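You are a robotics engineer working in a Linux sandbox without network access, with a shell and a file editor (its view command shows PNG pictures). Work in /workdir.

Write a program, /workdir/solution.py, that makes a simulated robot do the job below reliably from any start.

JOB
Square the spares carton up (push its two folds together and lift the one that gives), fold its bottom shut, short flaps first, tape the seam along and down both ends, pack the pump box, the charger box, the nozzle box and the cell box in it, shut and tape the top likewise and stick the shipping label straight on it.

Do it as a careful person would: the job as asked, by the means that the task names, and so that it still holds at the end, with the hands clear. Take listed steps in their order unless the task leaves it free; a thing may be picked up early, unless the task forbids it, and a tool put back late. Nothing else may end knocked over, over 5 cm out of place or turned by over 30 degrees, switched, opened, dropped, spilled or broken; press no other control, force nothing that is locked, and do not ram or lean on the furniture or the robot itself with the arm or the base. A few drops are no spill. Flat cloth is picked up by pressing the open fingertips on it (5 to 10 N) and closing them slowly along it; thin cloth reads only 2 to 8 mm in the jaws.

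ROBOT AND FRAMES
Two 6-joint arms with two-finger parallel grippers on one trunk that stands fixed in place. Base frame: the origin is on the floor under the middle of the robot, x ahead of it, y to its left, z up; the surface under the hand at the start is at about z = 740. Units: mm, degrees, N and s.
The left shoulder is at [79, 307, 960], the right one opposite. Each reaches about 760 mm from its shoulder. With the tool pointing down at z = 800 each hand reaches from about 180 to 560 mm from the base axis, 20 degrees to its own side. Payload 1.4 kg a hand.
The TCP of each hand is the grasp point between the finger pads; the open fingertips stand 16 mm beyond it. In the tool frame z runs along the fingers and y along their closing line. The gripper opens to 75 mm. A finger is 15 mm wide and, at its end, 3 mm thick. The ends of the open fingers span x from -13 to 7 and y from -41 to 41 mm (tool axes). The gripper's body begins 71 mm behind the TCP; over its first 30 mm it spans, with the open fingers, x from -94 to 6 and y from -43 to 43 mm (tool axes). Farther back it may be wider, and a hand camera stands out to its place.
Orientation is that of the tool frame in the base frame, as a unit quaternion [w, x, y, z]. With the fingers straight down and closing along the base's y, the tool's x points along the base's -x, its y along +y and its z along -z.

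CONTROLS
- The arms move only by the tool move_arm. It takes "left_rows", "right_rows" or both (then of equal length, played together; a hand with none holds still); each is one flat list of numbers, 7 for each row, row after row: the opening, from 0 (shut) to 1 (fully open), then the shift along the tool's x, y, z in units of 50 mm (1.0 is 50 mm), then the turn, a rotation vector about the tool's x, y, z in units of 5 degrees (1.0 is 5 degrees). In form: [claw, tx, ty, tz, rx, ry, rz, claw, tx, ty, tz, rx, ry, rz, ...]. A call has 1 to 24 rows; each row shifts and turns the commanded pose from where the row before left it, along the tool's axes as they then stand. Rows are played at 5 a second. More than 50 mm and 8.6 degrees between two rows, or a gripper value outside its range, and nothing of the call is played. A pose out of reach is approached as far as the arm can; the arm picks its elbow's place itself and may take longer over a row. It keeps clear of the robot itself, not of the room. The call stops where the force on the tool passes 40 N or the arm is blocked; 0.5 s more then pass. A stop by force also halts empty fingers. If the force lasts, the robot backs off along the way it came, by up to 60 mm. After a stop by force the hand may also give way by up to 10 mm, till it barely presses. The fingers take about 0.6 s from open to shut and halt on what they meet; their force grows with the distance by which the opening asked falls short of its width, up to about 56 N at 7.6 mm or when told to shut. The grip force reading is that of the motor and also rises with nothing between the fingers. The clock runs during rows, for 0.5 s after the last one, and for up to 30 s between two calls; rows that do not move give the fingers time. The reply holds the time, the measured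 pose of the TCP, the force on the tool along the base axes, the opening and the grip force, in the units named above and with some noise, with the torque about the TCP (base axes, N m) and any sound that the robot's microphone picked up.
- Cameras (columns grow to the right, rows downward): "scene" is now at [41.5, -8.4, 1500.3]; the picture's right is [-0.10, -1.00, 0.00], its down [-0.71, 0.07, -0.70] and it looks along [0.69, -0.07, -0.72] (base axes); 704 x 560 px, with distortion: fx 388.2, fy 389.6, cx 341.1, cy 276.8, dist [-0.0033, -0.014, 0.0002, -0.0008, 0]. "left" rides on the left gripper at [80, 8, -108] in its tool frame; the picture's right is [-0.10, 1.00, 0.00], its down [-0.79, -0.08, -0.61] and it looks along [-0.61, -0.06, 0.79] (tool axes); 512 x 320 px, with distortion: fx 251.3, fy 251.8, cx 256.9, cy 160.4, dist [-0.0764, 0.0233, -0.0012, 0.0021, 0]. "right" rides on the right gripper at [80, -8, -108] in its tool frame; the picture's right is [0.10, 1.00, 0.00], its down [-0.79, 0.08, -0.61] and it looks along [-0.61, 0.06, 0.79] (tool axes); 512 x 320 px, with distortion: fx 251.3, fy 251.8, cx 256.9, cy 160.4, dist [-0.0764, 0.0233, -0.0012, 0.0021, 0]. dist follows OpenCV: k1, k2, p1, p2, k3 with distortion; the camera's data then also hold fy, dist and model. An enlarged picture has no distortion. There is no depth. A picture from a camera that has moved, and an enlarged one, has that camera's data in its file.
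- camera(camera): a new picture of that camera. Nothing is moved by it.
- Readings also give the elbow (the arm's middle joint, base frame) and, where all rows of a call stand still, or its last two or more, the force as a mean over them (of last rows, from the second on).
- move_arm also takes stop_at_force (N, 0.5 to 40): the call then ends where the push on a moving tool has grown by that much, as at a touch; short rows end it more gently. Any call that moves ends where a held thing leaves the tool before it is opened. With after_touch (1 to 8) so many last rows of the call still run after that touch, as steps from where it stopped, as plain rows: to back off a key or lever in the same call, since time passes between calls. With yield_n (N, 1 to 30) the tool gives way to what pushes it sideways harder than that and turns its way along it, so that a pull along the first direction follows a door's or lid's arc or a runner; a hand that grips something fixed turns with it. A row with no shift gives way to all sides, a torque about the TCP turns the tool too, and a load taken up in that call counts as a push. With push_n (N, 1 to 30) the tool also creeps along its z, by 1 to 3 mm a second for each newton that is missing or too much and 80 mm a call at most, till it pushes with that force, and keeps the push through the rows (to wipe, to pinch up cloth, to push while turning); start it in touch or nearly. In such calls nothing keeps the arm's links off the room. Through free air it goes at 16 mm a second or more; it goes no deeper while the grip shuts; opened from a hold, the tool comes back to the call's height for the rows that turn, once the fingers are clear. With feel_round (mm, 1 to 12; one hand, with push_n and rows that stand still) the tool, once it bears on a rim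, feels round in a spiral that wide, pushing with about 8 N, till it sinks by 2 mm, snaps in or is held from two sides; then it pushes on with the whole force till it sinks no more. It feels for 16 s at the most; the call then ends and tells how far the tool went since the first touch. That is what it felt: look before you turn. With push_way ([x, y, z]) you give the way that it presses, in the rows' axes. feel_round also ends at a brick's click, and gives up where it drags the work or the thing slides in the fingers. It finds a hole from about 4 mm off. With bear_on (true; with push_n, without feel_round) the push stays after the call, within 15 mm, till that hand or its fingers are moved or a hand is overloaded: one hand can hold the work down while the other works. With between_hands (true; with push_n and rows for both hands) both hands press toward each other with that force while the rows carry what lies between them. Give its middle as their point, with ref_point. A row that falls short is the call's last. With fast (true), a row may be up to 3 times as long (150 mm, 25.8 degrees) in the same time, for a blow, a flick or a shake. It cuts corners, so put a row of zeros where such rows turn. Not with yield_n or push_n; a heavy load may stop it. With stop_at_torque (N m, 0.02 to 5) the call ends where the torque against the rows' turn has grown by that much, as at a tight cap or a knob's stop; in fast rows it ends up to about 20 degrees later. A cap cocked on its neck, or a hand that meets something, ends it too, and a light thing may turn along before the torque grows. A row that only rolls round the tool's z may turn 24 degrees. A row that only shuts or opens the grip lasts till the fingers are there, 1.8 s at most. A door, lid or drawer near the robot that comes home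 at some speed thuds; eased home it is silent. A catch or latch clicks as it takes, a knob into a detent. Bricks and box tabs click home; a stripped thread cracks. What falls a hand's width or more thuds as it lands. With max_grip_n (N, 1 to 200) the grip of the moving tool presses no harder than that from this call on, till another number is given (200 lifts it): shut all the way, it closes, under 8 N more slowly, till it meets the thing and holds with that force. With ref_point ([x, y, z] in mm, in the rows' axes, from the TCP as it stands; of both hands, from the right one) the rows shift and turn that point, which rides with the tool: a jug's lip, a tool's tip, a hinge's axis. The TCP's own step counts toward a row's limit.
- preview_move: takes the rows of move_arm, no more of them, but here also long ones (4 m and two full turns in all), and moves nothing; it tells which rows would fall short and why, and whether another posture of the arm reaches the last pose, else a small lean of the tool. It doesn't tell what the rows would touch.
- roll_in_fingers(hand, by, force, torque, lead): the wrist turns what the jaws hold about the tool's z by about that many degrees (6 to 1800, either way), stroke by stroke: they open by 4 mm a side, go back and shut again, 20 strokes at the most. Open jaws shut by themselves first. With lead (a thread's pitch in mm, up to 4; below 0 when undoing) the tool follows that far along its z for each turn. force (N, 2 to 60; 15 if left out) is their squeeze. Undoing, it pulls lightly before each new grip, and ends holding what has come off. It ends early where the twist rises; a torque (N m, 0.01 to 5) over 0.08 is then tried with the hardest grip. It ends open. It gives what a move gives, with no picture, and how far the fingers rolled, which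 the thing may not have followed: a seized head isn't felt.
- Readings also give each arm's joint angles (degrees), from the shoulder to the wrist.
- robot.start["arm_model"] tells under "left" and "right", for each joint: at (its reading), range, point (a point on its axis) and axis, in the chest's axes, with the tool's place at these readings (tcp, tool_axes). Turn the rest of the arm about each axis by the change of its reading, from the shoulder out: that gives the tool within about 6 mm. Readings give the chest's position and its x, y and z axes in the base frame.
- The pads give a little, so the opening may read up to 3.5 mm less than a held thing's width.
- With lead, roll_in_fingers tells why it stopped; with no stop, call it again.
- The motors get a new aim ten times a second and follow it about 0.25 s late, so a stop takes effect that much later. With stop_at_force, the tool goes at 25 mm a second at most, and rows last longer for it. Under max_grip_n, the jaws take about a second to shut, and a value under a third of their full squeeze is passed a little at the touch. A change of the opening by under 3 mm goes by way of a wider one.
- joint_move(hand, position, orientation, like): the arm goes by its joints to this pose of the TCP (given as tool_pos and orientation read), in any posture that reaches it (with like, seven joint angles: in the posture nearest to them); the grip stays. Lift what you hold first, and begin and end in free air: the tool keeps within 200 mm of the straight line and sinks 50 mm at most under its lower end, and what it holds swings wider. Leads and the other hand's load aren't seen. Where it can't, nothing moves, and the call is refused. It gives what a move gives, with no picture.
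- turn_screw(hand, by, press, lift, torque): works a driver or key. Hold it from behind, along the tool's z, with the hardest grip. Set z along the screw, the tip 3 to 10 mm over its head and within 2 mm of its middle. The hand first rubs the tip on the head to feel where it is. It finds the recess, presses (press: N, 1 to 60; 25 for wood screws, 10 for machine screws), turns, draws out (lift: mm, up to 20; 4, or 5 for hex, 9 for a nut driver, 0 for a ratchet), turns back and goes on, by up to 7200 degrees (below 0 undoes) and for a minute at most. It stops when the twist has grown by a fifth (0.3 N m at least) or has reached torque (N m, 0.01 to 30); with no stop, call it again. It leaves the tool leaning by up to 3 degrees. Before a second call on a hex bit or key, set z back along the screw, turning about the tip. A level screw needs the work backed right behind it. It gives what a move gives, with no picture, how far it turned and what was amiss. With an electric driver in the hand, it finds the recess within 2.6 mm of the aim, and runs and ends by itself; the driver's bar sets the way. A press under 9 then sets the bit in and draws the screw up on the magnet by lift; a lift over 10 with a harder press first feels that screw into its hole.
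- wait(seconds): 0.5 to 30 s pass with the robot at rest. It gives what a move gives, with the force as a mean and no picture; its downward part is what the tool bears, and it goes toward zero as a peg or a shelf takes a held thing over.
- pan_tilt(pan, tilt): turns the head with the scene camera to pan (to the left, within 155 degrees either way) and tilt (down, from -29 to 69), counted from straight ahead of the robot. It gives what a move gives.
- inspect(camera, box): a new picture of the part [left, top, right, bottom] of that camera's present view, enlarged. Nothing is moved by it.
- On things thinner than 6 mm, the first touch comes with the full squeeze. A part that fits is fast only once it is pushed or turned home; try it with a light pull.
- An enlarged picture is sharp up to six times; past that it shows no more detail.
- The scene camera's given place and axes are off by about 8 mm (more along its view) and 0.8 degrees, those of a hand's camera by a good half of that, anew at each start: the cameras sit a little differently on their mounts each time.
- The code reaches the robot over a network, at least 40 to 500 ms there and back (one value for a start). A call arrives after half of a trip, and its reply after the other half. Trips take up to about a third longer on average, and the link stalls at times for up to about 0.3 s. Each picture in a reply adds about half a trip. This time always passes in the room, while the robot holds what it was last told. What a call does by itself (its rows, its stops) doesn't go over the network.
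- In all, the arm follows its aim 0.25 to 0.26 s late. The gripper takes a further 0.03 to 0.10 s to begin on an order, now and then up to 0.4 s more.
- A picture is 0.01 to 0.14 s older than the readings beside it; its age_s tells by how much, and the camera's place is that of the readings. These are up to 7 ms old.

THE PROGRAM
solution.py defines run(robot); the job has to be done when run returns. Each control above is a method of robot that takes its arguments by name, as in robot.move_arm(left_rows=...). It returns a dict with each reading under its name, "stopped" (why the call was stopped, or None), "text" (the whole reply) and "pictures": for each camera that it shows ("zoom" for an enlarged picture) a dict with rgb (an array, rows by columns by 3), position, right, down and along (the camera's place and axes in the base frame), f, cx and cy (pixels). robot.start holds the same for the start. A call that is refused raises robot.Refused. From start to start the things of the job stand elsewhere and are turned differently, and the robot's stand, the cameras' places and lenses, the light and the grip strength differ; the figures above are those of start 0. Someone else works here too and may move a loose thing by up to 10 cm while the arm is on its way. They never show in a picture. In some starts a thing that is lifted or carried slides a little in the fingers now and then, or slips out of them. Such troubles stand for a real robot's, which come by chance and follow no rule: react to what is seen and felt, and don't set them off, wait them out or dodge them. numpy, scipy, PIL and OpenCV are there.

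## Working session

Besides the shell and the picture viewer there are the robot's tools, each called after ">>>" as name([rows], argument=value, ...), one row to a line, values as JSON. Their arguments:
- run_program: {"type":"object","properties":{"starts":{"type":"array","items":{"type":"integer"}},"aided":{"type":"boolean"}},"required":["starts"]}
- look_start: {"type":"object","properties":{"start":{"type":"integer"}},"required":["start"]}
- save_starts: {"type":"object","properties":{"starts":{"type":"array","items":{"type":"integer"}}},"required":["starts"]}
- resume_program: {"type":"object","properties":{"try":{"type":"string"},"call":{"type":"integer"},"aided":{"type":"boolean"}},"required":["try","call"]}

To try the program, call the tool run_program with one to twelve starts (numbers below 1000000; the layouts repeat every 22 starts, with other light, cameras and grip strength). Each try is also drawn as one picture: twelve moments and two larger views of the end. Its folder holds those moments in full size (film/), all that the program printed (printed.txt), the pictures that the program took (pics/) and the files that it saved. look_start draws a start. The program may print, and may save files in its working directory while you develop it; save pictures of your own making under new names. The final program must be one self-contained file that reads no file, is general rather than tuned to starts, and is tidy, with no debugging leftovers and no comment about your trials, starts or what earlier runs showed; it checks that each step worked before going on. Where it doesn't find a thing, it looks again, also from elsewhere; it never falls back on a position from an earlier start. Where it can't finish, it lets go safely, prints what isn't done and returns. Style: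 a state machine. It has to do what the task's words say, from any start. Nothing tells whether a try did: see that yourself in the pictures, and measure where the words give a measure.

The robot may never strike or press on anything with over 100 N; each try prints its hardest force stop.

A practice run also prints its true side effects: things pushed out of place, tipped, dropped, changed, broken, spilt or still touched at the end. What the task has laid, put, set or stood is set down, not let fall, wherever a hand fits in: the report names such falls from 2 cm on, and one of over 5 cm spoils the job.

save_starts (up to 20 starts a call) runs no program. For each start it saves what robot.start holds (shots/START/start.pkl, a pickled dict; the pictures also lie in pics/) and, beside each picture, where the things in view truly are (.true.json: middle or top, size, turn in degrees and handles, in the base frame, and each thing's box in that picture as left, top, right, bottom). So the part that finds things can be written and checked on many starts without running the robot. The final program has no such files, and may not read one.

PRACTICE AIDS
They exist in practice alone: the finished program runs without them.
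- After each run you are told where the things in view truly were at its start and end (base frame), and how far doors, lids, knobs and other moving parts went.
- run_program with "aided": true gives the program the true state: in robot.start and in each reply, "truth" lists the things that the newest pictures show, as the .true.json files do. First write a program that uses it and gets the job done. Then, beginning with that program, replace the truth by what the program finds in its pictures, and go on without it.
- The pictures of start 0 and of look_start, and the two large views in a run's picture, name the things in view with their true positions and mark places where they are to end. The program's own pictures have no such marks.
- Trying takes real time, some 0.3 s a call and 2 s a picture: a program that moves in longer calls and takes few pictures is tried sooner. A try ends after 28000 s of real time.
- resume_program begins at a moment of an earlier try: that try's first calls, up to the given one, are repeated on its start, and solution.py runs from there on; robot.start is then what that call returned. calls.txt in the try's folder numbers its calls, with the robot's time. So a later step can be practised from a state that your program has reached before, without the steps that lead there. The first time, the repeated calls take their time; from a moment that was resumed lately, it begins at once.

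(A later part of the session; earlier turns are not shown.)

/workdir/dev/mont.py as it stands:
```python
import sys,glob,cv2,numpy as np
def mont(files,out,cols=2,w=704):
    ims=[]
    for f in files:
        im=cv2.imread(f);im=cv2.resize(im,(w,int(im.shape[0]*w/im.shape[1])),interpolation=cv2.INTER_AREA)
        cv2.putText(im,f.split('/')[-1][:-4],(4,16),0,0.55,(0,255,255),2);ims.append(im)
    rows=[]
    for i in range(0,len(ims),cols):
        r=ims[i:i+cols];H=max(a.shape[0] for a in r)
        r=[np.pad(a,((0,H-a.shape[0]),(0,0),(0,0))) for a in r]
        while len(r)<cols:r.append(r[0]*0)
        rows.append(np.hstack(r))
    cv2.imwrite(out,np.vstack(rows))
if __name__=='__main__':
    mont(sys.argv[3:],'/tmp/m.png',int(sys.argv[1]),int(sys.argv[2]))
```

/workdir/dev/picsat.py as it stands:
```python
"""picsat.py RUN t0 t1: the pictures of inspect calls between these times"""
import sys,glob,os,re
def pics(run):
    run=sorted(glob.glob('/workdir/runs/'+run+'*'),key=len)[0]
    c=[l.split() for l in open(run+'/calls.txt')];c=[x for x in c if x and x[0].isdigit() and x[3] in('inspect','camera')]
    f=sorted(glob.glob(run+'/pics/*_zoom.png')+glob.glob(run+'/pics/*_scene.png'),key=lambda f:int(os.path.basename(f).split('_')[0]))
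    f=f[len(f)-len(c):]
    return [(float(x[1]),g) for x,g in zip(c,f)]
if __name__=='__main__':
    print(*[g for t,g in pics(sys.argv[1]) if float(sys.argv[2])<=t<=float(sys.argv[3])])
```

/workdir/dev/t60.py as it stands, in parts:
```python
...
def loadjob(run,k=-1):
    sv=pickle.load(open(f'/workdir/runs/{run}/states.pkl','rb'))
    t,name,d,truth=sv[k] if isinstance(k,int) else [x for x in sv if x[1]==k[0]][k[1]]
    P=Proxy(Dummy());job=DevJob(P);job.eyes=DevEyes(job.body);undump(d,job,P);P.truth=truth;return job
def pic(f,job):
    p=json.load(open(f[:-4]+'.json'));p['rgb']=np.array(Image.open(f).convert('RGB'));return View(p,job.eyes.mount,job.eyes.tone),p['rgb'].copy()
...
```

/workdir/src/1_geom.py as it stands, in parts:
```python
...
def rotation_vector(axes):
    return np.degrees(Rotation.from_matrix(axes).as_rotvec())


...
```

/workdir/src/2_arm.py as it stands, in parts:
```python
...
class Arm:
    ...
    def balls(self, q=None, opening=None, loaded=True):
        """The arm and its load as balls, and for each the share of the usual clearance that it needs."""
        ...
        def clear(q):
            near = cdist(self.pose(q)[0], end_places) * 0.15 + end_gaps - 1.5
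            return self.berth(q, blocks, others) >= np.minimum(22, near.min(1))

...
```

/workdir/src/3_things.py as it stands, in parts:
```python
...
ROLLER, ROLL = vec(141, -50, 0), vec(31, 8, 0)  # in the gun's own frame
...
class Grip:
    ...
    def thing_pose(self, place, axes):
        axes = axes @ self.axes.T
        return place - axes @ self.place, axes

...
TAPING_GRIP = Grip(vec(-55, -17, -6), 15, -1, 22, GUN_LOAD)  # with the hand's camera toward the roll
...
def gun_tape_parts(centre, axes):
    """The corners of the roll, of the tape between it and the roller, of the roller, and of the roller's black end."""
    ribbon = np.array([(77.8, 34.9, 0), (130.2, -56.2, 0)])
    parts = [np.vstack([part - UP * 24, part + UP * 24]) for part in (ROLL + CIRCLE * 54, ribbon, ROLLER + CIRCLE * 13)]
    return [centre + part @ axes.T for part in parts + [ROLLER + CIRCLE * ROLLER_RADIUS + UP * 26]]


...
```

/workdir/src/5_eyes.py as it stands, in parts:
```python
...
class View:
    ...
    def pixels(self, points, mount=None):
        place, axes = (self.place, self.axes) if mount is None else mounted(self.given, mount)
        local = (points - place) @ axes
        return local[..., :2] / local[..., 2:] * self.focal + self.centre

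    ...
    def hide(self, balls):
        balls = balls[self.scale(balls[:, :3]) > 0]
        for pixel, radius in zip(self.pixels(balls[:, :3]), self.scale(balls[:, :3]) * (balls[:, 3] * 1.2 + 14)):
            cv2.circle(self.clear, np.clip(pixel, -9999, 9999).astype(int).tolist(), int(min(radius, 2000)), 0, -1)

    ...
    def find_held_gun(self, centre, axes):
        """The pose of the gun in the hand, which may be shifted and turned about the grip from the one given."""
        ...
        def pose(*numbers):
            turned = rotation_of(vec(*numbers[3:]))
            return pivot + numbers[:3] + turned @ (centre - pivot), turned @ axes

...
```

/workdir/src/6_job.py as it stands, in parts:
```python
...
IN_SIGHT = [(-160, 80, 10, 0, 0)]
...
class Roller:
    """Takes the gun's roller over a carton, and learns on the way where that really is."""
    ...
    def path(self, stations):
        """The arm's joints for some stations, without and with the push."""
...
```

View /tmp/m.png

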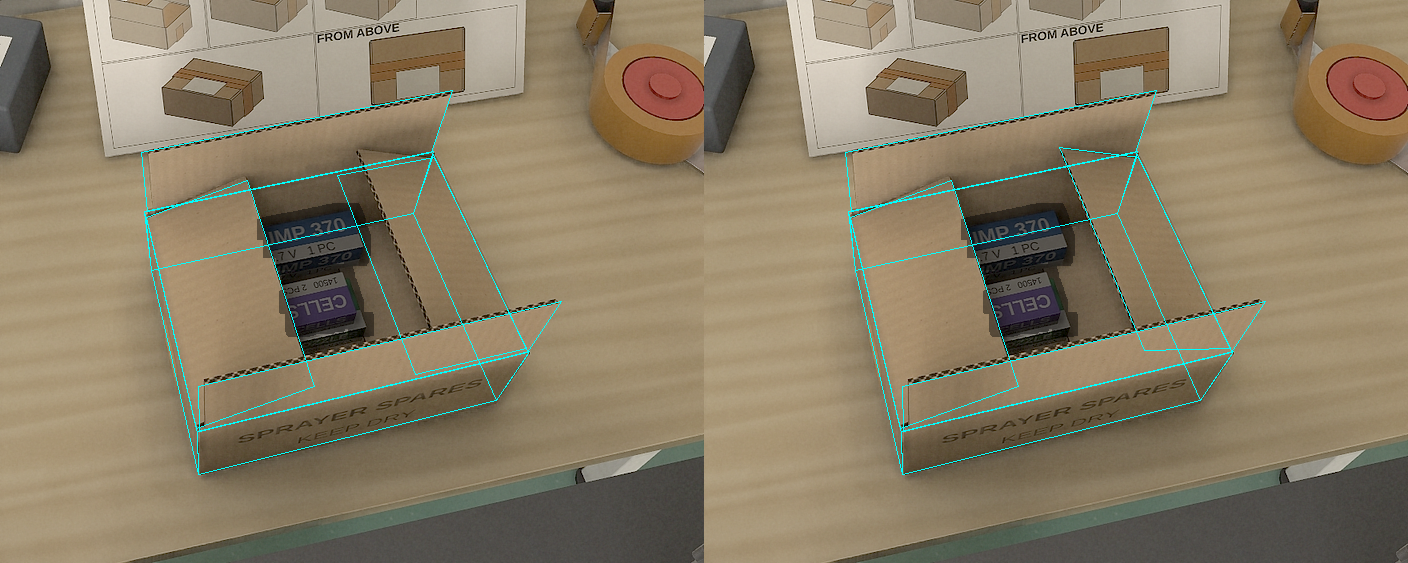

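```bash
cd /workdir; export OMP_NUM_THREADS=1 OPENBLAS_NUM_THREADS=1; python dev/picsat.py 105_start356 2290 2345; grep -h "gun seen-model" runs/10[3-5]_start*/log.txt | awk '{gsub(/[\[\]]/," "); print sqrt($4*$4+$5*$5+$6*$6), $0}' | sort -n | tail -12; grep -n -B3 -A6 "held up" runs/105_start371/log.txt | cut -c1-200; sed -n 60,150p src/3_things.py
```

```text
/workdir/runs/105_start356/pics/1174_zoom.png /workdir/runs/105_start356/pics/1175_zoom.png /workdir/runs/105_start356/pics/1176_zoom.png /workdir/runs/105_start356/pics/1177_zoom.png /workdir/runs/105_start356/pics/1179_zoom.png /workdir/runs/105_start356/pics/1185_zoom.png /workdir/runs/105_start356/pics/1190_zoom.png /workdir/runs/105_start356/pics/1196_zoom.png
9.37923   gun seen-model roller  0.2 9.3 1.2  rot  2.2 1.1 0.9  true-seen  14.1 -4.6 -1.6 
9.63639   gun seen-model roller  1.5 9.4 1.5  rot   2.1  0.7 -0.   true-seen  12.3 -5.3 -2.7 
9.76422   gun seen-model roller   7.3  6.1 -2.2  rot   1.6 -1.7 -0.5  true-seen   6.7  2.6 -0.8 
9.8102   gun seen-model roller  9.8 0.2 0.4  rot   0.1 -2.8 -0.3  true-seen  -1.8  2.5  3.5 
9.9368   gun seen-model roller   9.9 -0.8  0.3  rot  -0.3 -3.3 -0.   true-seen  -1.6  2.   3.4 
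10.0215   gun seen-model roller   4.1  9.1 -0.9  rot   2.2  0.6 -0.6  true-seen  12.3 -4.5 -2.2 
10.3058   gun seen-model roller   7.5  6.4 -3.   rot   1.4 -1.6 -0.1  true-seen  11.6 -5.   0.3 
10.8494   gun seen-model roller   3.9 10.1 -0.7  rot   1.7  1.5 -0.7  true-seen  13.1 -6.  -3.2 
11.4197   gun seen-model roller   8.6  7.4 -1.3  rot   1.7 -2.7  0.   true-seen  11.7 -4.9 -1.3 
13.2635   gun seen-model roller  12.4  4.6 -1.   rot   1.3 -2.3 -1.   true-seen  -5.7  7.2  2.8 
14.3419   gun seen-model roller  13.3  4.8 -2.4  rot   1.3 -3.7 -1.   true-seen   1.6  0.6 -0.5 
29.7783   gun seen-model roller  19.5 22.5 -0.5  rot  3.6 0.3 0.2  true-seen   19.1 -17.4 -19.2 
65-    roll 144 -19 53 0 0 | 0 149 -18 | F [ 0.7  0.2 -0. ] sh 0 4 -0 | ao 2 5 -2  [310.0, -249.0, 876.0] y-5
66-    roll 128 -19 53 -5 0 | -2 144 -27 | F [ 6.4 -7.2  1.3] sh 0 14 -0 | ao 3 5 2 rip [311.0, -249.0, 876.0] y-5
67-    roll 128 -19 53 -5 0 | -26 90 14 | F [2.9 1.4 1.7] sh 0 14 -0 | ao 9 5 -4 snap [311.0, -249.0, 876.0] y-5
68:tape: the gun is held up
69-  !! right hand out of reach, approached as far as the arm can: row 5 (row 5: the arm would meet the robot's body; short by 4.0 mm and 1.0 degrees)
70-  !! right hand out of reach, approached as far as the arm can: row 1 (row 1: the arm would meet the robot's body; short by 4.0 mm and 2.0 degrees)
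71-  !! right hand out of reach, approached as far as the arm can: row 1 (row 1: the arm would meet the robot's body; short by 5.0 mm and 3.0 degrees)
72-  !! right hand out of reach, approached as far as the arm can: row 1 (row 1: the arm would meet the robot's body; short by 5.0 mm and 3.0 degrees)
73-== put_gun_down 1105 == check_tape 1120   see carton [ 368.4 -202.9] yaw 30.5 l 92 r 94 f 89 n 92 err [-16   0  -2  -2   1  -1   2]
74-  tape [45.4 43.1 41.1 39.1 25.9]
--
147-    roll 144 -19 53 0 0 | 2 149 -17 | F [ 0.3  0.2 -0.5] sh 0 5 -2 | ao 2 6 -3  [463.0, -162.0, 792.0] y-6
148-    roll 128 -19 53 -5 0 | -2 144 -27 | F [ 8.2 -7.7  0.5] sh 0 14 -2 | ao 3 6 -0 rip [463.0, -162.0, 792.0] y-6
149-    roll 128 -19 53 -5 0 | -25 82 14 | F [3.1 1.  1.2] sh 0 14 -2 | ao 9 6 -6 rip, snap [463.0, -162.0, 792.0] y-6
150:tape: the gun is held up
151-  !! stop 2130.9 stopped in row 24 (right hand): the arm was blocked; the commanded pose is  [0.1, 0.9, -0.6] [0.0, -0.5, -3.1]
152-== put_gun_down 2137 == check_tape 2152   see carton [ 368.9 -204.9] yaw 28.7 l 92 r 91 f 90 n 89 err [-19   0  -1   0  -1   0  -1]
153-  tape [44.4 41.8 39.7 38.1 21.8]
154-== put_gun_back 2152 red(-20 1 2)   !! stop 2182.7 stopped in row 14 (right hand): the arm was blocked; the commanded pose is  [0.7, 0.9, 0.2] [-0.1, -0.3, -0.3]
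155-== put_gun_back 2184 red(-19 -0 2) == fetch_label 2184 shi(-17 -3 -0)   plan label l 0.66 (-21,16)-(-21,16)
156-== stick_label 2213   see carton [ 368.4 -204.5] yaw 28.8 l 90 r 90 f 90 n 90 err [-19   1  -1  -3  -2   0   0]

    flaps holds how far each upper flap is folded inward; yaw 0 puts the seam along the base's y, and skew
    is how far the end walls are out of square.
    """

    def __init__(self, x, y, yaw, stilts, flaps=None, skew=0.0):
        self.yaw, self.stilts, self.skew = yaw, stilts, skew
        self.centre = vec(x, y, TABLE_Z + HALF_HEIGHT + (FLAP if stilts else CARD / 2))
        self.axes = yawed(yaw)
        self.across, self.along = yawed(yaw + skew)[:, 0], self.axes[:, 1]
        self.flaps = dict.fromkeys(SIDES, 0.0) | (flaps or {})
        self.top = self.centre + UP * (HALF_HEIGHT + CARD / 2)

    def folded(self, **flaps):
        return Carton(*self.centre[:2], self.yaw, self.stilts, self.flaps | flaps, self.skew)

    def moved(self, x, y, yaw):
        return Carton(x, y, yaw, self.stilts, self.flaps, self.skew)

    def middle(self):
        return self.centre

    def seam_patches(self):
        """Patches along the seam and down the left end, which the tape has to cover."""
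        ends = [self.top + self.along * along for along in np.linspace(-112, 112, 5)]
        corner = self.top + self.along * (HALF_LENGTH + CARD / 2)
        return [sheet(a - self.across * 9, a + self.across * 9, b - a)
                for a, b in (*zip(ends, ends[1:]), (corner - UP * 8, corner - UP * 36))]

    def hinge(self, side):
        """The middle of a flap's hinge, the outward direction there, and half the hinge."""
        across, along = SIDES[side]
        middle = self.centre + self.across * across * HALF_WIDTH + self.along * along * HALF_LENGTH
        if side in SHORT_FLAPS:
            out = vec(-self.across[1], self.across[0], 0) * along
            return middle + UP * SHORT_HINGE, out, self.across * (HALF_WIDTH - CARD)
        return middle + UP * HALF_HEIGHT, self.axes[:, 0] * across, self.along * (HALF_LENGTH - CARD / 2)

    def on_flap(self, side, up, aside=0.0):
        """A point on the outside of a flap, and the direction into the flap."""
        middle, out, half = self.hinge(side)
        c, s = cos_sin(self.flaps[side])
        into = -out * c - UP * s
        return middle + (UP * c - out * s) * up + unit(half) * aside - into * CARD / 2, into

    def flap_sheet(self, side):
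        middle, out, half = self.hinge(side)
        c, s = cos_sin(self.flaps[side])
        return sheet(middle - half, middle + half, (UP * c - out * s) * FLAP)

    def wall_sheet(self, side):
        middle = self.hinge(side)[0]
        half = self.across * HALF_WIDTH if side in SHORT_FLAPS else self.along * HALF_LENGTH
        return sheet(middle - half, middle + half, UP * (TABLE_Z - middle[2]))

    def sheets(self):
        return [self.flap_sheet(side) for side in SIDES] + [self.wall_sheet(side) for side in SIDES]

    def blocks(self):
        return [sheet_block(corners) for corners in self.sheets()]


ROLLER, ROLL = vec(141, -50, 0), vec(31, 8, 0)  # in the gun's own frame
ROLLER_RADIUS = 12.5
GUN_BALLS = np.vstack([string_of_balls(ROLLER - UP * 14, ROLLER + UP * 14, 3, 13), [[112, -32, 0, 22]],
                       [[*(ROLL + yawed(a) @ AHEAD * 27), 29] for a in range(0, 360, 45)],
                       string_of_balls((-15, -17, 0), (-140, -17, 0), 6, 16)])


class Gun:
    """The tape gun as it lies on the table; its own x runs from the handle to the roller."""

    def __init__(self, x, y, yaw):
        self.centre, self.yaw, self.axes = vec(x, y, TABLE_Z + 29), yaw, yawed(yaw)

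    def blocks(self):
        parts = ((ROLL, (54, 54, 29)), ((120, -38, 0), (34, 25, 29)), ((-78, -17, 0), (76, 13, 17)))
        return [Block(self.centre + self.axes @ middle, self.axes, vec(*half)) for middle, half in parts]


class Grip:
    """Where the tool sits on a thing, in the thing's own frame; the thing's x leans the fingers, its y is pinched."""

    def __init__(self, place, lean, side, width, load):
        c, s = cos_sin(lean)
        self.place, self.axes, self.width = place, tool_axes(AHEAD * s - UP * c, LEFT * side), width
        self.load = Load(placed(load.balls, -place @ self.axes, self.axes.T), load.weight,
                         (load.middle - place) @ self.axes, width)

    def tool_pose(self, centre, axes):
        return centre + axes @ self.place, axes @ self.axes
```

```bash
cd /workdir; sed -n 1,12p runs/105_start371/log.txt | cut -c1-330; sed -n 36,68p runs/105_start371/log.txt | cut -c1-150; awk '$2>1060 && $2<1095' runs/105_start371/calls.txt | cut -c1-200; python dev/mont.py 2 800 runs/105_start356/pics/{1179,1185}_zoom.png; ls runs/105_start371/film
```

```text
== start 0   !! stop 7.7 stopped in row 17 (right hand): the arm was blocked; the commanded pose is  [-0.2, 0.7, 0.4] [0.2, -0.1, -0.5]
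== survey 9   table [ 581.7 -283.2    0.2] [ 237.7 -743.2  581.7  176.8] shi(-13 -1 -0)   see tube [ 415.8 -199.4] yaw 0.2 ang 0.0 err [-9  1  0 -2] red(-8 6 2) pum(-9 -0 -0) cha(-12 -1 0) noz(-10 -0 1) cel(-10 -0 -0)
== calibrate_in_air 12 +0.5++++0.9++0.5+0.5+++++++0.8+++1.8+0.6++5.4++++2.4+12.4+2.0+ cal 24 [ -0.1   1.1 -12.5   0.    0.2   0.3]
== survey 183   table [ 577.6 -286.2   -0.4] [ 229.6 -750.2  577.6  179.8] shi(-12 -2 -0)   see tube [ 410.1 -200.8] yaw -0.7 ang 0.9 err [-15  -1  -1  -1]
red(-16 -1 1) pum(-13 3 -1) cha(-14 -1 -1) noz(-13 0 0) cel(-14 1 -1)
== calibrate_on_table 183 TT0.7TTTT-TT cal 31 [ -1.6   1.6 -10.4  -0.1   0.4   0.3] [-5.5  1.2 -1.6] [ 0.1 -0. ] [ 0.3  0.1  0.1  1.6 -0.1 -1.9] [22.9 -3.8 -2.6] [-0.2  0.1] [-0.5  0.6  0.7  9.1 -1.6 -2. ]
== survey 327   table [ 573.7 -286.3   -0.4] [ 225.7 -750.3  573.7  177.7] shi(-17 -3 -1)   see tube [ 407.5 -201.4] yaw -0.4 ang 0.4 err [-17  -1   0  -2]
red(-19 -0 1) pum(-16 1 -1) cha(-18 -2 -1) noz(-17 -1 1) cel(-17 -0 -1)
== square 327   see tube [ 407.2 -201.6] yaw -0.4 ang 0.4 err [-18  -2   0  -2]
== pop_open 327   plan pop -34 l 0.20 (-39,53)-(-39,53) r 1.93 (47,38)-(47,38)
  !! stop 400.7 stopped in row 17 (right hand): the arm was blocked; the commanded pose is  [0.5, -0.2, -0.5] [-0.2, 0.8, -1.2]
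== square 402   missing ['nozzle']
  plan swivel_carton l 0.05 (-95,16)-(-95,16) r 0.08 (77,32)-(84,34)
== fold_long 848   see carton [ 367.2 -202.1] yaw 30.5 l 92 r 94 f -4 n 1 err [-20   1   0  -2   1  -3   2]
  plan fold_pair l 0.18 (-101,21)-(-70,48) r 0.06 (17,29)-(17,49)
== fold_long 919   see carton [ 369.1 -200.2] yaw 30.6 l 92 r 94 f 50 n 54 err [-19   1  -1  -2   1  -2   1]
== fetch_gun 919 red(-18 -1 1) == fetch_gun 956 red(-20 1 1) == tape 971   see carton [ 369.5 -199.8] yaw 30.5 l 92 r 94 f 49 n 52 err [-18   1  -1  -
  !! stop 982.6 stopped in row 7 (right hand): the arm was blocked; the commanded pose is n [-0.2, -0.1, -0.4] [-0.3, -0.8, -3.3]
  gun seen-model roller [0.2 9.3 1.2] rot [2.2 1.1 0.9] true-seen [14.1 -4.6 -1.6]
  plan tape l 0.03 (-58,54)-(-58,54)
    roll -160 -50 -25 0 0 | 1 -159 -47 | F [ 0.3  0.3 -0.7] sh 0 0 0 | ao -0 -0 -2  [313.0, -248.0, 876.0] y-5
    roll -160 -50 -25 0 0 | 1 -160 -49 | F [-0.1  0.2 -0.6] sh 0 0 0 | ao -1 -1 -2  [313.0, -248.0, 876.0] y-5
    roll -132 -50 -25 5 0 | -2 -128 -49 | F [ 0.7  5.2 -0.9] sh 0 4 0 | ao 0 -1 -3 rip [313.0, -248.0, 876.0] y-5
    roll -132 -50 -25 5 0 | -1 -128 -50 | F [ 1.   5.5 -1.2] sh 0 4 0 | ao 0 -1 -3  [313.0, -248.0, 876.0] y-5
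    roll -132 -33 -25 5 0 | -0 -128 -38 | F [-0.9  4.9  0.5] sh 0 4 0 | ao 1 -1 -0  [313.0, -248.0, 876.0] y-5
    roll -132 -16 -25 5 0 | 0 -128 -18 | F [-0.4  4.9  0.4] sh 0 4 0 | ao 1 -1 1 rip [313.0, -248.0, 876.0] y-5
    roll -140 -6 -25 0 0 | 0 -135 -3 | F [ 0.4  0.1 -0.4] sh 0 4 0 | ao 0 -1 -0  [313.0, -248.0, 876.0] y-5
    roll -140 21 -22 0 0 | 1 -135 20 | F [-2.  -0.4  0.1] sh 0 4 0 | ao -0 -1 -0  [313.0, -248.0, 876.0] y-5
    roll -108 23 -8 0 0 | 1 -105 25 | F [-0.2 -0.1 -0.6] sh 0 4 0 | ao -1 -0 -1  [313.0, -248.0, 876.0] y-5
    roll -108 11 0 0 -5 | 0 -105 13 | F [ 0.6 -0.1 -6.3] sh 0 4 2 | ao -1 0 -1 rip [313.0, -248.0, 876.0] y-5
    roll -108 11 0 0 -8 | -0 -103 12 | F [-0.3 -0.  -7.4] sh 0 4 1 | ao -1 0 -1  [313.0, -248.0, 876.0] y-5
    roll -80 11 0 0 -8 | -0 -90 12 | F [ 1.1  0.8 -7.9] sh 0 4 1 | ao -0 6 -1 rip [313.0, -248.0, 876.0] y-5
    roll -50 11 0 0 -8 | 1 -55 12 | F [ 0.8  1.  -7.7] sh 0 4 1 | ao -1 11 -1 rip [313.0, -248.0, 876.0] y-5
  plan tape l 1.07 (-95,39)-(-95,39)
    roll -15 11 0 0 -8 | 1 -13 13 | F [ 0.6  1.  -7.8] sh 0 4 2 | ao -1 12 -1 rip [310.0, -250.0, 876.0] y-5
    roll 20 11 5 0 -8 | -0 26 12 | F [-0.3  0.8 -7.1] sh 0 4 1 | ao -1 11 -1 rip [310.0, -250.0, 876.0] y-5
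    roll 55 11 15 0 -8 | -0 67 12 | F [-0.5  0.3 -7.1] sh 0 4 1 | ao -1 7 -1 rip [310.0, -250.0, 876.0] y-5
    roll 85 11 29 0 -8 | -4 93 10 | F [ 1.1 -0.3 -8. ] sh 0 4 0 | ao 1 5 -1 rip, rip [310.0, -250.0, 876.0] y-5
    roll 105 11 41 0 -7 | -2 111 8 | F [ 1.7 -0.3 -6.2] sh 0 4 -0 | ao 2 4 -1 rip [310.0, -250.0, 876.0] y-5
    roll 110 17 45 0 0 | -1 113 18 | F [ 1.1  0.1 -0. ] sh 0 4 -0 | ao 2 5 -2  [310.0, -250.0, 876.0] y-5
    roll 143 15 50 0 0 | 1 146 15 | F [-0.9  0.8  0.1] sh 0 4 -0 | ao 2 6 -2  [310.0, -249.0, 876.0] y-5
    roll 144 -19 53 0 0 | 0 149 -18 | F [ 0.7  0.2 -0. ] sh 0 4 -0 | ao 2 5 -2  [310.0, -249.0, 876.0] y-5
    roll 128 -19 53 -5 0 | -2 144 -27 | F [ 6.4 -7.2  1.3] sh 0 14 -0 | ao 3 5 2 rip [311.0, -249.0, 876.0] y-5
    roll 128 -19 53 -5 0 | -26 90 14 | F [2.9 1.4 1.7] sh 0 14 -0 | ao 9 5 -4 snap [311.0, -249.0, 876.0] y-5
tape: the gun is held up
511 1061.2 s move_arm
512 1063.0 s move_arm
513 1065.4 s move_arm
514 1067.6 s move_arm
515 1069.8 s move_arm
516 1071.2 s move_arm
517 1072.3 s joint_move
518 1073.3 s joint_move
519 1075.7 s move_arm
520 1081.3 s move_arm
521 1082.7 s move_arm
522 1084.5 s move_arm
523 1085.5 s joint_move
524 1086.5 s move_arm
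525 1087.6 s joint_move
526 1088.6 s move_arm
527 1089.6 s joint_move
528 1090.6 s move_arm
529 1091.6 s joint_move
00_0s.png
01_48s.png
02_120s.png
03_200s.png
04_317s.png
05_502s.png
06_773s.png
07_962s.png
08_1191s.png
09_1473s.png
10_2012s.png
11_2314s.png
```

View /tmp/m.png

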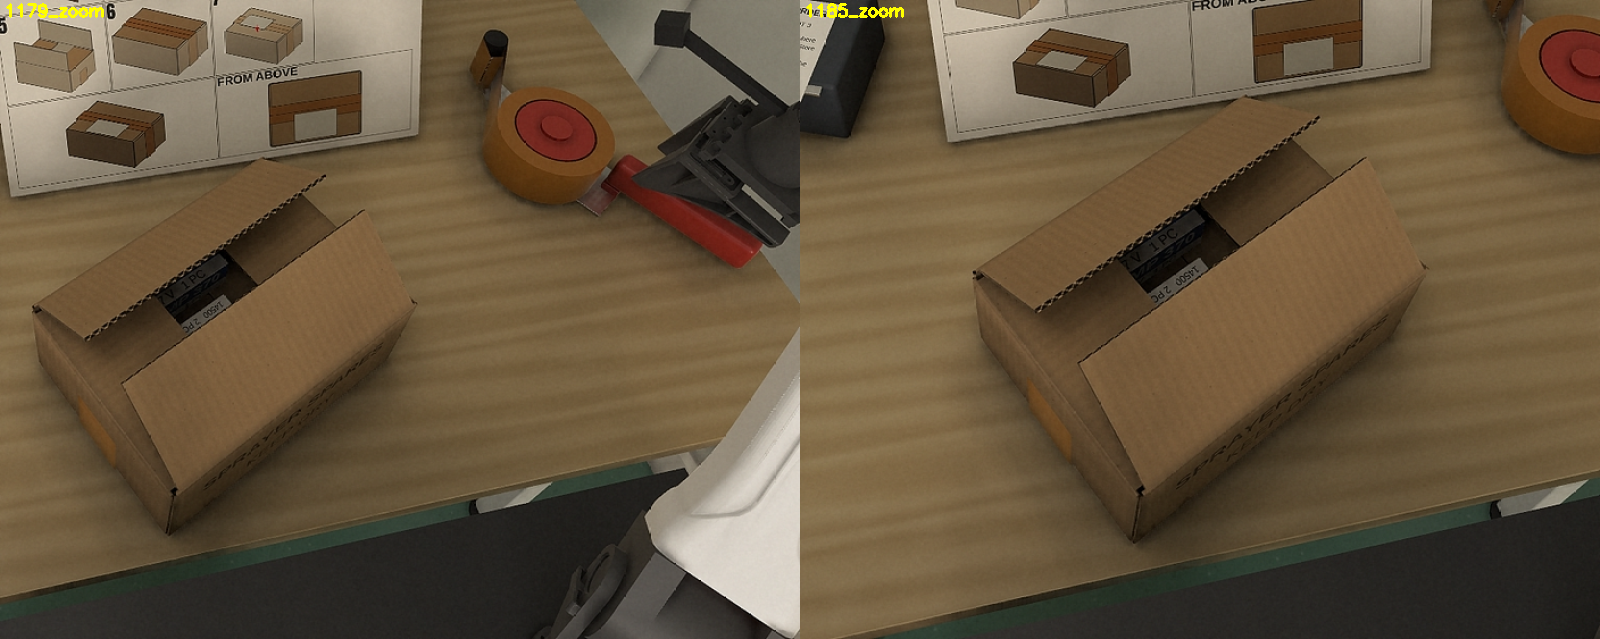

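```bash
cd /workdir; cat src/2_arm.py src/4_body.py
```

```text
# ---------------------------------------------------------------------------------------------- the arms

JOINT_LOW = vec(-148, -88, 26, -88, 2, -118)
JOINT_HIGH = vec(173, 118, 175, 88, 178, 118)
JOINT_STIFFNESS = vec(80, 80, 80, 10, 10, 10)  # N m per radian
WRIST_GIVE = 10.5  # how far a push may twist a joint of the wrist
BLOCKED_AT = 14.3  # where a joint truly stays so far from its aim, the arm counts as blocked
JOINT_TRAVEL = vec(1.0, 0.9, 0.7, 0.5, 0.4, 0.25)  # how much a degree of each joint counts in a route
ARM_DOUBT = vec(5, 5, 4, 0.5, 0.5, 0.8, 0.8, 0.8, 1.8, 1.8, 1.5)  # the usual size of Arm.correct's errors
UPPER_ARM, FOREARM, WRIST, HAND = vec(0, 0, 264), vec(245, 0, 60), vec(74, 0, 0), vec(166.3, 0, -44)
LEVEL = np.array([[0, 0, 1], [0, 1, 0], [-1, 0, 0.0]])  # tool axes with the fingers pointing ahead
FINGERTIP = vec(0, 0, 13.5)
TIP_HALF = vec(6, 3, 0)  # half the size of the shut fingertips
FULL_OPENING = 75.0
FINGER_EDGES = unit([(0, 0.3, -1), (0, -0.3, -1), (-0.97, 0.3, -1), (-0.97, -0.3, -1)])  # from the tip; they are slippery
TRUNK = [Block(vec(-100, 0, 600), EYE, vec(260, 440, 293)), Block(vec(-35, 0, 1200), EYE, vec(30, 35, 310)),
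         Block(vec(10, 0, 1490), EYE, vec(55, 70, 50))]

Load = namedtuple("Load", "balls weight middle width", defaults=(0.0,))  # what a hand holds, in the tool frame
NO_LOAD = Load(np.zeros((0, 4)), 0.0, np.zeros(3))

# One moment of a contact: the fingertip (or the finger named by finger, -1 or 1 along the tool's y) lies
# on point and pushes with force; into is the direction into the surface.
# how tells whether any part of the finger will do, only its tip, or only its tip so square on that it grips.
ANYHOW, BY_TIP, GRIPPING = range(3)
Touch = namedtuple("Touch", "point into force blocks opening finger how", defaults=(0.0, 0, BY_TIP))
Plan = namedtuple("Plan", "free pressing touches cost")  # joint angles without and with the push


def hand_balls(side, opening):
    """The gripper in the tool frame, without the last 14 mm of its fingers."""
    parts = [string_of_balls((-44, 0, -110), (-44, 0, -166), 2, 35),
             string_of_balls((15, 0, -118), (55, 8 * side, -118), 3, 8), [[82, 8 * side, -116, 18]]]
    for x in (-4, -44, -84):
        parts += [string_of_balls((x, -38, z), (x, 38, z), 2, 10) for z in (-68, -91)]
    outline = np.vstack([np.linspace((6, 2), (6, -58), 7), np.linspace((-19, 2), (-90, -58), 9),
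                         np.linspace((-12, -12), (-40, -54), 4)])
    x, z = outline.T
    for y in (-1, 1):
        parts.append(np.column_stack([x, y * (opening / 2 + 3 + (16 - z) * 0.31), z, 0 * z]))
        if opening > 10:
            parts.append(np.column_stack([x, y * opening / 2 + 0 * z, z, 0 * z])[:16:2])
    return np.vstack(parts)


class Arm:
    """One arm: its geometry, what it was last told and what it holds."""

    def __init__(self, name):
        self.name = name
        self.side = 1 if name == "left" else -1
        self.correct(np.zeros(len(ARM_DOUBT)))
        self.told = self.read = None
        self.unsure = True  # whether what it is told is known only roughly
        self.opening = FULL_OPENING
        self.width = FULL_OPENING
        self.load = NO_LOAD

    def correct(self, errors):
        """Takes over how the arm differs from its drawing: its base's shift and tilt, its joints' zeros."""
        self.base = vec(60, 300 * self.side, 960) + errors[:3]
        self.tilt = rotation_of(vec(*errors[3:5], 0))
        self.offsets = errors[5:]

    def chain(self, q):
        """The tool's place and axes, the joints' places and the joints' axes."""
        q = q + self.offsets
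        way = -self.side
        axes = self.tilt @ yawed(way * q[..., 0])
        hinge = axes[..., 1]
        shoulder = self.base + axes @ vec(20, 0, 0)
        axes = axes @ turn(LEFT, q[..., 1])
        elbow = shoulder + axes @ UPPER_ARM
        axes = axes @ turn(LEFT, q[..., 2] - 90)
        wrist = elbow + axes @ FOREARM
        axes = axes @ turn(LEFT, q[..., 3])
        knuckle, swing = wrist + axes @ WRIST, -way * axes[..., 2]
        axes = axes @ yawed(-way * (q[..., 4] - 90)) @ turn(AHEAD, way * q[..., 5])
        points = [self.base + 0 * elbow, shoulder, elbow, wrist, knuckle, knuckle]
        lines = [way * UP + 0 * elbow, hinge, hinge, hinge, swing, way * axes[..., 0]]
        return knuckle + axes @ HAND, axes @ LEVEL, np.stack(points, -2), np.stack(lines, -2)

    def pose(self, q=None):
        return self.chain(self.read if q is None else q)[:2]

    def tip(self, q=None):
        place, axes = self.pose(q)
        return place + axes @ FINGERTIP

    def joints(self, place, axes):
        """Joint angles for poses; for a pose out of reach the elbow comes out straight, past its limit."""
        way = -self.side
        knuckle = (place - axes @ (LEVEL.T @ HAND) - self.base) @ self.tilt
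        swing = np.degrees(np.arctan2(knuckle[..., 1], knuckle[..., 0]))
        rest = yawed(-swing) @ self.tilt.T @ axes @ LEVEL.T
        bend = np.degrees(np.arcsin(np.clip(rest[..., 1, 0], -1, 1)))
        pitch = np.degrees(np.arctan2(-rest[..., 2, 0], rest[..., 0, 0]))
        roll = np.degrees(np.arctan2(-rest[..., 1, 2], rest[..., 1, 1]))
        c, s = cos_sin(pitch)
        out = np.hypot(knuckle[..., 0], knuckle[..., 1]) - 20 - WRIST[0] * c
        high = knuckle[..., 2] + WRIST[0] * s
        span, upper, fore = np.hypot(out, high), UPPER_ARM[2], np.linalg.norm(FOREARM)

        def corner(a, b, opposite):
            return np.degrees(np.arccos(np.clip((a * a + b * b - opposite * opposite) / (2 * a * b), -1, 1)))

        lift = np.degrees(np.arctan2(out, high)) - corner(upper, span, fore)
        elbow = 180 - corner(upper, fore, span) + math.degrees(math.atan2(FOREARM[2], FOREARM[0]))
        q = np.stack([way * swing, lift, elbow, wrap(pitch - lift - elbow + 90), 90 - way * bend, way * roll], -1)
        return q - self.offsets

    @staticmethod
    def play_left(q):
        """Degrees to the nearest joint limit."""
        return np.minimum(q - JOINT_LOW, JOINT_HIGH - q).min(-1)

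    def give(self, q, point, force):
        """How far the soft joints give way when the hand exerts force at point."""
        _, _, points, lines = self.chain(q)
        torque = (np.cross(np.asarray(point)[..., None, :] - points, force) * lines).sum(-1) / 1000
        return np.degrees(torque / JOINT_STIFFNESS)

    def wrist_room(self, give, most=WRIST_GIVE):
        """How far the wrist's joints may give way in the direction of give."""
        return np.clip(BLOCKED_AT - vec(1, 2, 2) + np.sign(give[..., 3:]) * self.offsets[3:], 4, most + vec(0, 1, 1))

    def bearable(self, give, most=WRIST_GIVE):
        """As much of give as the wrist bears."""
        return give / max(1, (np.abs(give[3:]) / self.wrist_room(give, most)).max())

    def bearing(self, q):
        """What has to be told for the arm to stand at q with its load."""
        place, axes = self.pose(q)
        return q + self.give(q, place + axes @ self.load.middle, UP * self.load.weight)

    def push(self, point):
        """The force exerted at point, reckoned from how far the joints have given way."""
        weight = 1 / vec(0.4, 0.4, 0.4, 0.06, 0.06, 0.06) * np.radians(JOINT_STIFFNESS)
        each = np.column_stack([self.give(self.read, point, force) * weight for force in EYE])
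        return np.linalg.lstsq(each, (self.told - self.bearing(self.read)) * weight, rcond=None)[0]

    def balls(self, q=None, opening=None, loaded=True):
        """The arm and its load as balls, and for each the share of the usual clearance that it needs."""
        place, axes, points, lines = self.chain(self.read if q is None else q)
        hand = hand_balls(self.side, self.width if opening is None else opening)
        elbow, wrist, knuckle = (points[..., k, :] for k in (2, 3, 4))
        outward, upward = lines[..., 3, :] * self.side, lines[..., 4, :] * self.side  # the wrist's motors stand out so
        balls = np.concatenate([placed(np.vstack([hand, self.load.balls]) if loaded else hand, place, axes),
                                string_of_balls(knuckle + upward * 46, knuckle + upward * 72, 2, 31),
                                string_of_balls(knuckle, wrist + outward * 32, 2, 35),
                                string_of_balls(wrist, elbow + np.cross(wrist - elbow, lines[..., 3, :]) / 6, 6, 42)], -2)
        need = np.ones(balls.shape[-2])
        need[:len(hand)] = np.minimum(1, 0.1 + (16 - hand[:, 2]) / 100)
        return balls, need

    def clearance(self, q, blocks, others=None, opening=None):
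        """Distance from the blocks and, less a wider berth, from the other arm's balls."""
        balls, need = self.balls(q, opening)
        gap = (gaps_to_blocks(balls, list(blocks) + TRUNK) / need).min(-1)
        if others is not None:
            gap = np.minimum(gap, (gaps_to_balls(balls, others) / need).min(-1) - 15)
        return gap

    def berth(self, q, blocks, others):
        """Like clearance, but the plain distance of any part, the fingertips too."""
        tips = string_of_balls(FINGERTIP - LEFT * self.width / 2, FINGERTIP + LEFT * self.width / 2, 2, 5)
        balls = np.concatenate([self.balls(q)[0], placed(tips, *self.pose(q))], -2)
        return np.minimum(gaps_to_blocks(balls, list(blocks) + TRUNK), gaps_to_balls(balls, others) - 15).min(-1)

    def any_axes(self, near):
        """A spread of the tool orientations that this arm can take near a point."""
        bend, pitch, roll = np.array(list(itertools.product(range(-77, 78, 11), range(-10, 111, 10),
                                                            range(-110, 111, 20)))).T
        return yawed(heading(near - self.base)) @ turn(LEFT, pitch) @ yawed(bend) @ turn(AHEAD, roll) @ LEVEL

    def cost(self, free, pressing, blocks, others=None, opening=None, wanted=True):
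        """How tight each of some postures is: well under 1 is roomy, 5 is touching or at a joint's limit."""
        play = np.minimum(self.play_left(free), self.play_left(pressing))
        cost = np.full(play.shape, 1e6)
        able = (play > 0) & wanted
        if able.any():
            gap = self.clearance(free[able], blocks, others, opening)
            twist = (pressing - free)[able]
            strain = np.clip(np.abs(twist[..., 3:]) - self.wrist_room(twist) + 1, 0, 10) @ vec(0.4, 0.2, 0.2)
            cost[able] = (np.exp(np.minimum((11 - gap) / 7, 12)) + np.exp((5 - play[able]) / 4)
                          + (twist ** 2).sum(-1) / 2000 + strain)
        return cost

    def touching(self, touch, axes):
        """Joint angles, without and with the push, for a touch made with the tool turned to axes."""
        tip = touch.point - touch.into * (np.abs(touch.into @ axes) @ TIP_HALF)[..., None]
        free = self.joints(tip - axes @ (FINGERTIP + vec(0, touch.finger * touch.opening / 2, 0)), axes)
        return free, free + self.give(free, tip, touch.force)

    def plan(self, touches, choices=None, others=None, swivel=24):
        """The roomiest run of tool orientations for a run of touches.

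        choices holds the orientations allowed (one array, or one for each touch, matched by index), others
        the other arm's balls at each touch; the choice changes by swivel degrees a touch at the most.
        """
        if choices is None:
            choices = self.any_axes(touches[len(touches) // 2].point)
        if np.ndim(choices) == 3:
            choices = [choices] * len(touches)
        flat = choices[0].reshape(-1, 9)
        total, came_from, postures = None, [], []
        for k, touch in enumerate(touches):
            postures.append(self.touching(touch, choices[k]))
            cost = np.zeros(len(choices[k]))
            if touch.how != ANYHOW:
                rake = np.degrees(np.arcsin((-touch.into @ choices[k] @ FINGER_EDGES.T).min(-1)))
                cost += np.exp((10 - rake) / 6)
            if touch.how == GRIPPING:
                slant = np.degrees(np.arccos(choices[k][..., 2] @ touch.into * 0.9999))
                cost += np.exp(np.minimum(slant - 33, 50) / 5)
            cost += self.cost(*postures[-1], touch.blocks, None if others is None else others[k], touch.opening,
                              cost < 8)
            if total is not None:
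                best = np.argsort(total)[:300]
                apart = np.degrees(np.arccos(np.clip((flat @ flat[best].T - 1) / 2, -1, 1)))
                ways = total[best] + np.where(apart <= swivel + 0.5, 0.15 * (apart / 20) ** 2, 1e6)
                came_from.append(best[ways.argmin(1)])
                cost = cost + ways.min(1)
            total = cost
        picks = [int(total.argmin())]
        for back in reversed(came_from):
            picks.insert(0, back[picks[0]])
        return Plan(*(np.array([postures[k][part][i] for k, i in enumerate(picks)]) for part in (0, 1)),
                    touches, float(total.min()) / len(touches))

    def shifted(self, q, shift):
        place, axes = self.pose(q)
        return self.joints(place + shift, axes)

    def nudged(self, q, shift):
        """Like shifted for a short way, but with the wrist kept still."""
        place, _, points, lines = self.chain(q)
        rates = np.cross(lines[:3], place - points[:3]).T
        return q + np.append(np.degrees(np.linalg.solve(rates, shift)), np.zeros(3))

    def route(self, goal, blocks, others):
        """Joint angles that lead from where the arm is to goal, clear of everything; None if there are none."""
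        ends = np.array([np.clip(self.read, JOINT_LOW, JOINT_HIGH), goal])
        end_places, end_gaps = self.pose(ends)[0], self.berth(ends, blocks, others)

        def clear(q):
            near = cdist(self.pose(q)[0], end_places) * 0.15 + end_gaps - 1.5
            return self.berth(q, blocks, others) >= np.minimum(22, near.min(1))

        def leg_clear(a, b):
            return clear(np.linspace(a, b, 2 + int(np.abs((b - a) * JOINT_TRAVEL).max() / 1.5))).all()

        if leg_clear(*ends):
            return ends[1:]
        chance = np.random.default_rng(0)
        for spread in (22, 45):
            between = ends[0] + (ends[1] - ends[0]) * chance.uniform(-0.1, 1.1, (500, 1)).clip(0, 1)
            between = between + chance.normal(0, spread, (500, 6)) * chance.uniform(0.3, 1, (500, 1))
            between = between[self.play_left(between) > 3]
            nodes = np.vstack([ends, between[clear(between)][:160]])
            lengths = cdist(nodes * JOINT_TRAVEL, nodes * JOINT_TRAVEL) + 6
            known = set()
            for _ in range(400):
                before = dijkstra(lengths, indices=0, return_predecessors=True)[1]
                if before[1] < 0:
                    break
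                way = [1]
                while way[0]:
                    way.insert(0, before[way[0]])
                for a, b in zip(way, way[1:]):
                    if (a, b) not in known and not leg_clear(nodes[a], nodes[b]):
                        lengths[a, b] = lengths[b, a] = 0
                        break
                    known.add((a, b))
                else:
                    return nodes[way[1:]]
        return None


# ---------------------------------------------------------------------------------------------- moving

class Body:
    """Sends joint paths to the robot and keeps its readings."""

    def __init__(self, robot):
        self.robot = robot
        self.left, self.right = self.arms = Arm("left"), Arm("right")
        self.sounds = ""
        self.take(robot.start)
        for arm in self.arms:
            arm.told = arm.read

    def other(self, arm):
        return self.right if arm is self.left else self.left

    def span(self):
        """How far the two hands' fingertips are apart."""
        return np.linalg.norm(self.left.tip() - self.right.tip())

    def take(self, reply):
        for arm in self.arms:
            if arm.name + "_joint angles" in reply:
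                arm.read = np.delete(np.array(reply[arm.name + "_joint angles"], float), 2)
                arm.width = reply[arm.name + "_grip_width"]
        self.sounds += str(reply.get("heard") or "")
        return reply

    def wait(self, seconds):
        self.take(self.robot.wait(seconds=seconds))

    def reset(self, arm, aim=None):
        """Tells the arm outright to stand where it is, or at aim nearby, so that the commanded pose is known again."""
        for _ in range(3):
            q = np.clip(arm.bearing(arm.read) if aim is None else aim, JOINT_LOW + 1, JOINT_HIGH - 1)
            place, axes = Arm(arm.name).pose(q)
            x, y, z, w = Rotation.from_matrix(axes).as_quat().tolist()
            try:
                reply = self.take(self.robot.joint_move(hand=arm.name, position=place.tolist(), orientation=[w, x, y, z],
                                                        like=np.insert(q, 2, 0).tolist()))
            except self.robot.Refused:
                return
            arm.told, arm.unsure = arm.bearing(arm.read) if reply["stopped"] else q, bool(reply["stopped"])
            if not arm.unsure:
                return

    @staticmethod
    def rows(arm, joints, opening):
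        """move_arm's rows that take the arm's commanded pose through these joint angles."""
        places, axes = Arm(arm.name).pose(np.vstack([arm.told, joints]))
        shifts = np.einsum("ni,nij->nj", np.diff(places, axis=0), axes[:-1]) / 50
        swings = rotation_vector(np.swapaxes(axes[:-1], 1, 2) @ axes[1:]) / 5
        return np.column_stack([np.full(len(shifts), opening / FULL_OPENING), shifts, swings])

    @staticmethod
    def spread(starts, paths, pace):
        """Cuts paths of equally many legs into rows of about pace mm."""
        rows = {arm: [] for arm in paths}
        for k in range(len(next(iter(paths.values())))):
            legs = {arm: (path[k - 1] if k else starts[arm], path[k]) for arm, path in paths.items()}
            count = 1
            for arm, (a, b) in legs.items():
                places, axes = arm.pose(np.linspace(a, b, 9))
                shift = np.linalg.norm(np.diff(places, axis=0), axis=1).max()
                swing = np.linalg.norm(rotation_vector(np.swapaxes(axes[:-1], 1, 2) @ axes[1:]), axis=1).max()
                count = max(count, math.ceil(8 * max(shift / pace, swing / min(8.0, pace / 3))))
            for arm, (a, b) in legs.items():
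                rows[arm].extend(np.linspace(a, b, count + 1)[1:])
        return {arm: np.array(joints) for arm, joints in rows.items()}

    def move(self, paths, pace=15.0, settle=2, jolts=1, **options):
        """Plays joint paths, one for each arm named, together; then stands still for settle rows.

        It goes on after as many stops as jolts says. Rows in which a pinch slides or the arm falls a little short
        are tried a few times and then left out.
        """
        paths = {arm: np.clip(np.reshape(path, (-1, 6)), JOINT_LOW + 0.3, JOINT_HIGH - 0.3)
                 for arm, path in paths.items()}
        left_over = self.spread({arm: arm.told for arm in paths}, paths, pace)
        left_over = {arm: np.vstack([joints] + [joints[-1]] * settle) for arm, joints in left_over.items()}
        tries = 0
        while len(next(iter(left_over.values()))):
            rows = {arm.name + "_rows": self.rows(arm, joints[:24], arm.opening).ravel().tolist()
                    for arm, joints in left_over.items()}
            reply = self.take(self.robot.move_arm(**rows, **options))
            arrived = self.keep_track({arm: joints[:24][-1] for arm, joints in left_over.items()}, reply)
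            if any(arm.width < arm.load.width - 6 for arm in self.arms):
                raise Trouble("what a hand held has slipped from it")
            if arrived:
                left_over = {arm: joints[24:] for arm, joints in left_over.items()}
                continue
            stopped, tries = reply["stopped"] or "", tries + 1
            jolts -= bool(stopped) and "left the tool" not in stopped
            if jolts < 0 or max(map(float, re.findall(r"short by ([\d.]+) mm", reply["text"])), default=0) > 12:
                raise Trouble(stopped or "a pose was out of reach")
            row = max(map(int, re.findall(r"in row (\d+)", stopped)), default=23)
            rest = {arm: joints[min(row, len(joints) - 1) if tries < 4 else 24:] for arm, joints in left_over.items()}
            left_over = self.spread({arm: arm.told for arm in paths}, rest, pace + 1)

    def keep_track(self, aims, reply):
        """Finds out what the arms are told after a call; tells whether they have got to their aims.

        A stop sets the commanded poses of both arms to where they were just then.
        """
        stopped = reply["stopped"] or ""
        if "left the tool" in stopped:
            for arm in self.arms:
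                arm.told, arm.unsure = arm.read, True
            return False
        # A wrist whose zero is far off counts as blocked although it has arrived.
        arrived = "blocked" in stopped and all(np.abs(arm.read - aim).max() < WRIST_GIVE + 1 for arm, aim in aims.items())
        for arm in self.arms:
            if stopped and arm not in aims:
                self.reset(arm, arm.told)
        for arm, aim in aims.items():
            arm.told = arm.bearing(arm.read) if stopped else aim
            if stopped or "out of reach" in reply["text"]:
                self.reset(arm, aim if arrived else None)
        return arrived or not stopped and "out of reach" not in reply["text"]

    def grip(self, arm, opening, force=200):
        """Opens or shuts one hand where it stands."""
        arm.opening = opening
        self.move({arm: arm.told}, settle=6 if force < 200 else 4, max_grip_n=force)

    def trim(self, arm, q, rounds=2):
        """Goes to q in free air and takes out the sag of the joints; tells how far off it had to aim."""
        self.move({arm: arm.bearing(q)})
        for _ in range(rounds):
            miss = arm.pose(q)[0] - arm.pose()[0]
            if np.linalg.norm(miss) < 1.5:
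                break
            self.move({arm: arm.shifted(arm.told, miss.clip(-12, 12))})
        return arm.pose(arm.told)[0] - arm.pose(arm.bearing(q))[0]
```

```bash
cd /workdir; export OMP_NUM_THREADS=1 OPENBLAS_NUM_THREADS=1; grep -n -A22 "class Proxy" dev/hooks.py | cut -c1-260; cat > dev/t91.py <<'EOF'
exec(open('/workdir/dev/t60.py').read().split("\nif __name__=='__main__':\n    job")[0])
P_=builtins.print
job=loadjob('105_start356',('tape',1))
v,im=pic('/workdir/runs/105_start356/pics/1190_zoom.png',job)
R=job.right
q=Roller(job.body,job.carton).path(IN_SIGHT)[0][0]
guess=TAPING_GRIP.thing_pose(*R.pose(q))
R.read=q;v.hide(R.balls(loaded=False)[0])
found,sure=v.find_held_gun(*guess);P_(sure,found[0]-guess[0]+(found[1]-guess[1])@ROLLER,rotation_vector(found[1]@guess[1].T))
im=(im*(0.4+0.6*v.clear[...,None])).astype(np.uint8);im=(255*(im/255.)**.6).astype(np.uint8)
im2=im.copy()
for i,p in((im,guess),(im2,found)):
  for s in gun_tape_parts(*p): cv2.polylines(i,[cv2.convexHull(v.pixels(s).astype(np.int32))],True,(0,255,255),1)
cv2.imwrite('/tmp/m.png',np.hstack([im,im2])[...,::-1])
EOF
python dev/t91.py
```

```text
11:class Proxy:
12-    def __init__(s,r): s.r=r;s.start=r.start;s.Refused=r.Refused;s.truth={};s.t=r.start.get('t',0);s.n=0;s.last=r.start;s.eat(r.start)
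13-    def eat(s,x):
14-        s.t=NOW[0]=x.get('t',s.t);s.last=x
15-        if 'truth' in x:
16-            T=x['truth'];T=T['things'] if isinstance(T,dict) else T
17-            s.fresh=set()
18-            for t in T: s.truth[t['name']]=dict(t,at=s.t)
19-        if x.get('stopped'): print('  !! stop',s.t,x['stopped'][:75],x.get('left_contact_force'),x.get('right_contact_force'))
20-        for l in x.get('text','').split('\n'):
21-            if 'out of reach' in l: print('  !!',l[:200])
22-        return x
23-    def __getattr__(s,k):
24-        f=getattr(s.r,k)
25-        def g(**kw): s.n+=1;return s.eat(f(**kw))
26-        return g
27-def dump(o,seen):
28-    if isinstance(o,tuple) and o and isinstance(o[0],type): return '@skip'
29-    if isinstance(o,(Proxy,)): return ('@proxy',)
30-    if isinstance(o,View): return None
31-    if o is NO_LOAD: return ('@noload',)
32-    if o is TAPING_GRIP: return ('@tg',)
33-    if isinstance(o,Grip) and o in CARRYING_GRIPS: return ('@cg',CARRYING_GRIPS.index(o))
0.9585034176337026 [34.3 12.5  4.9] [ 1.4 -6.9  1. ]
```

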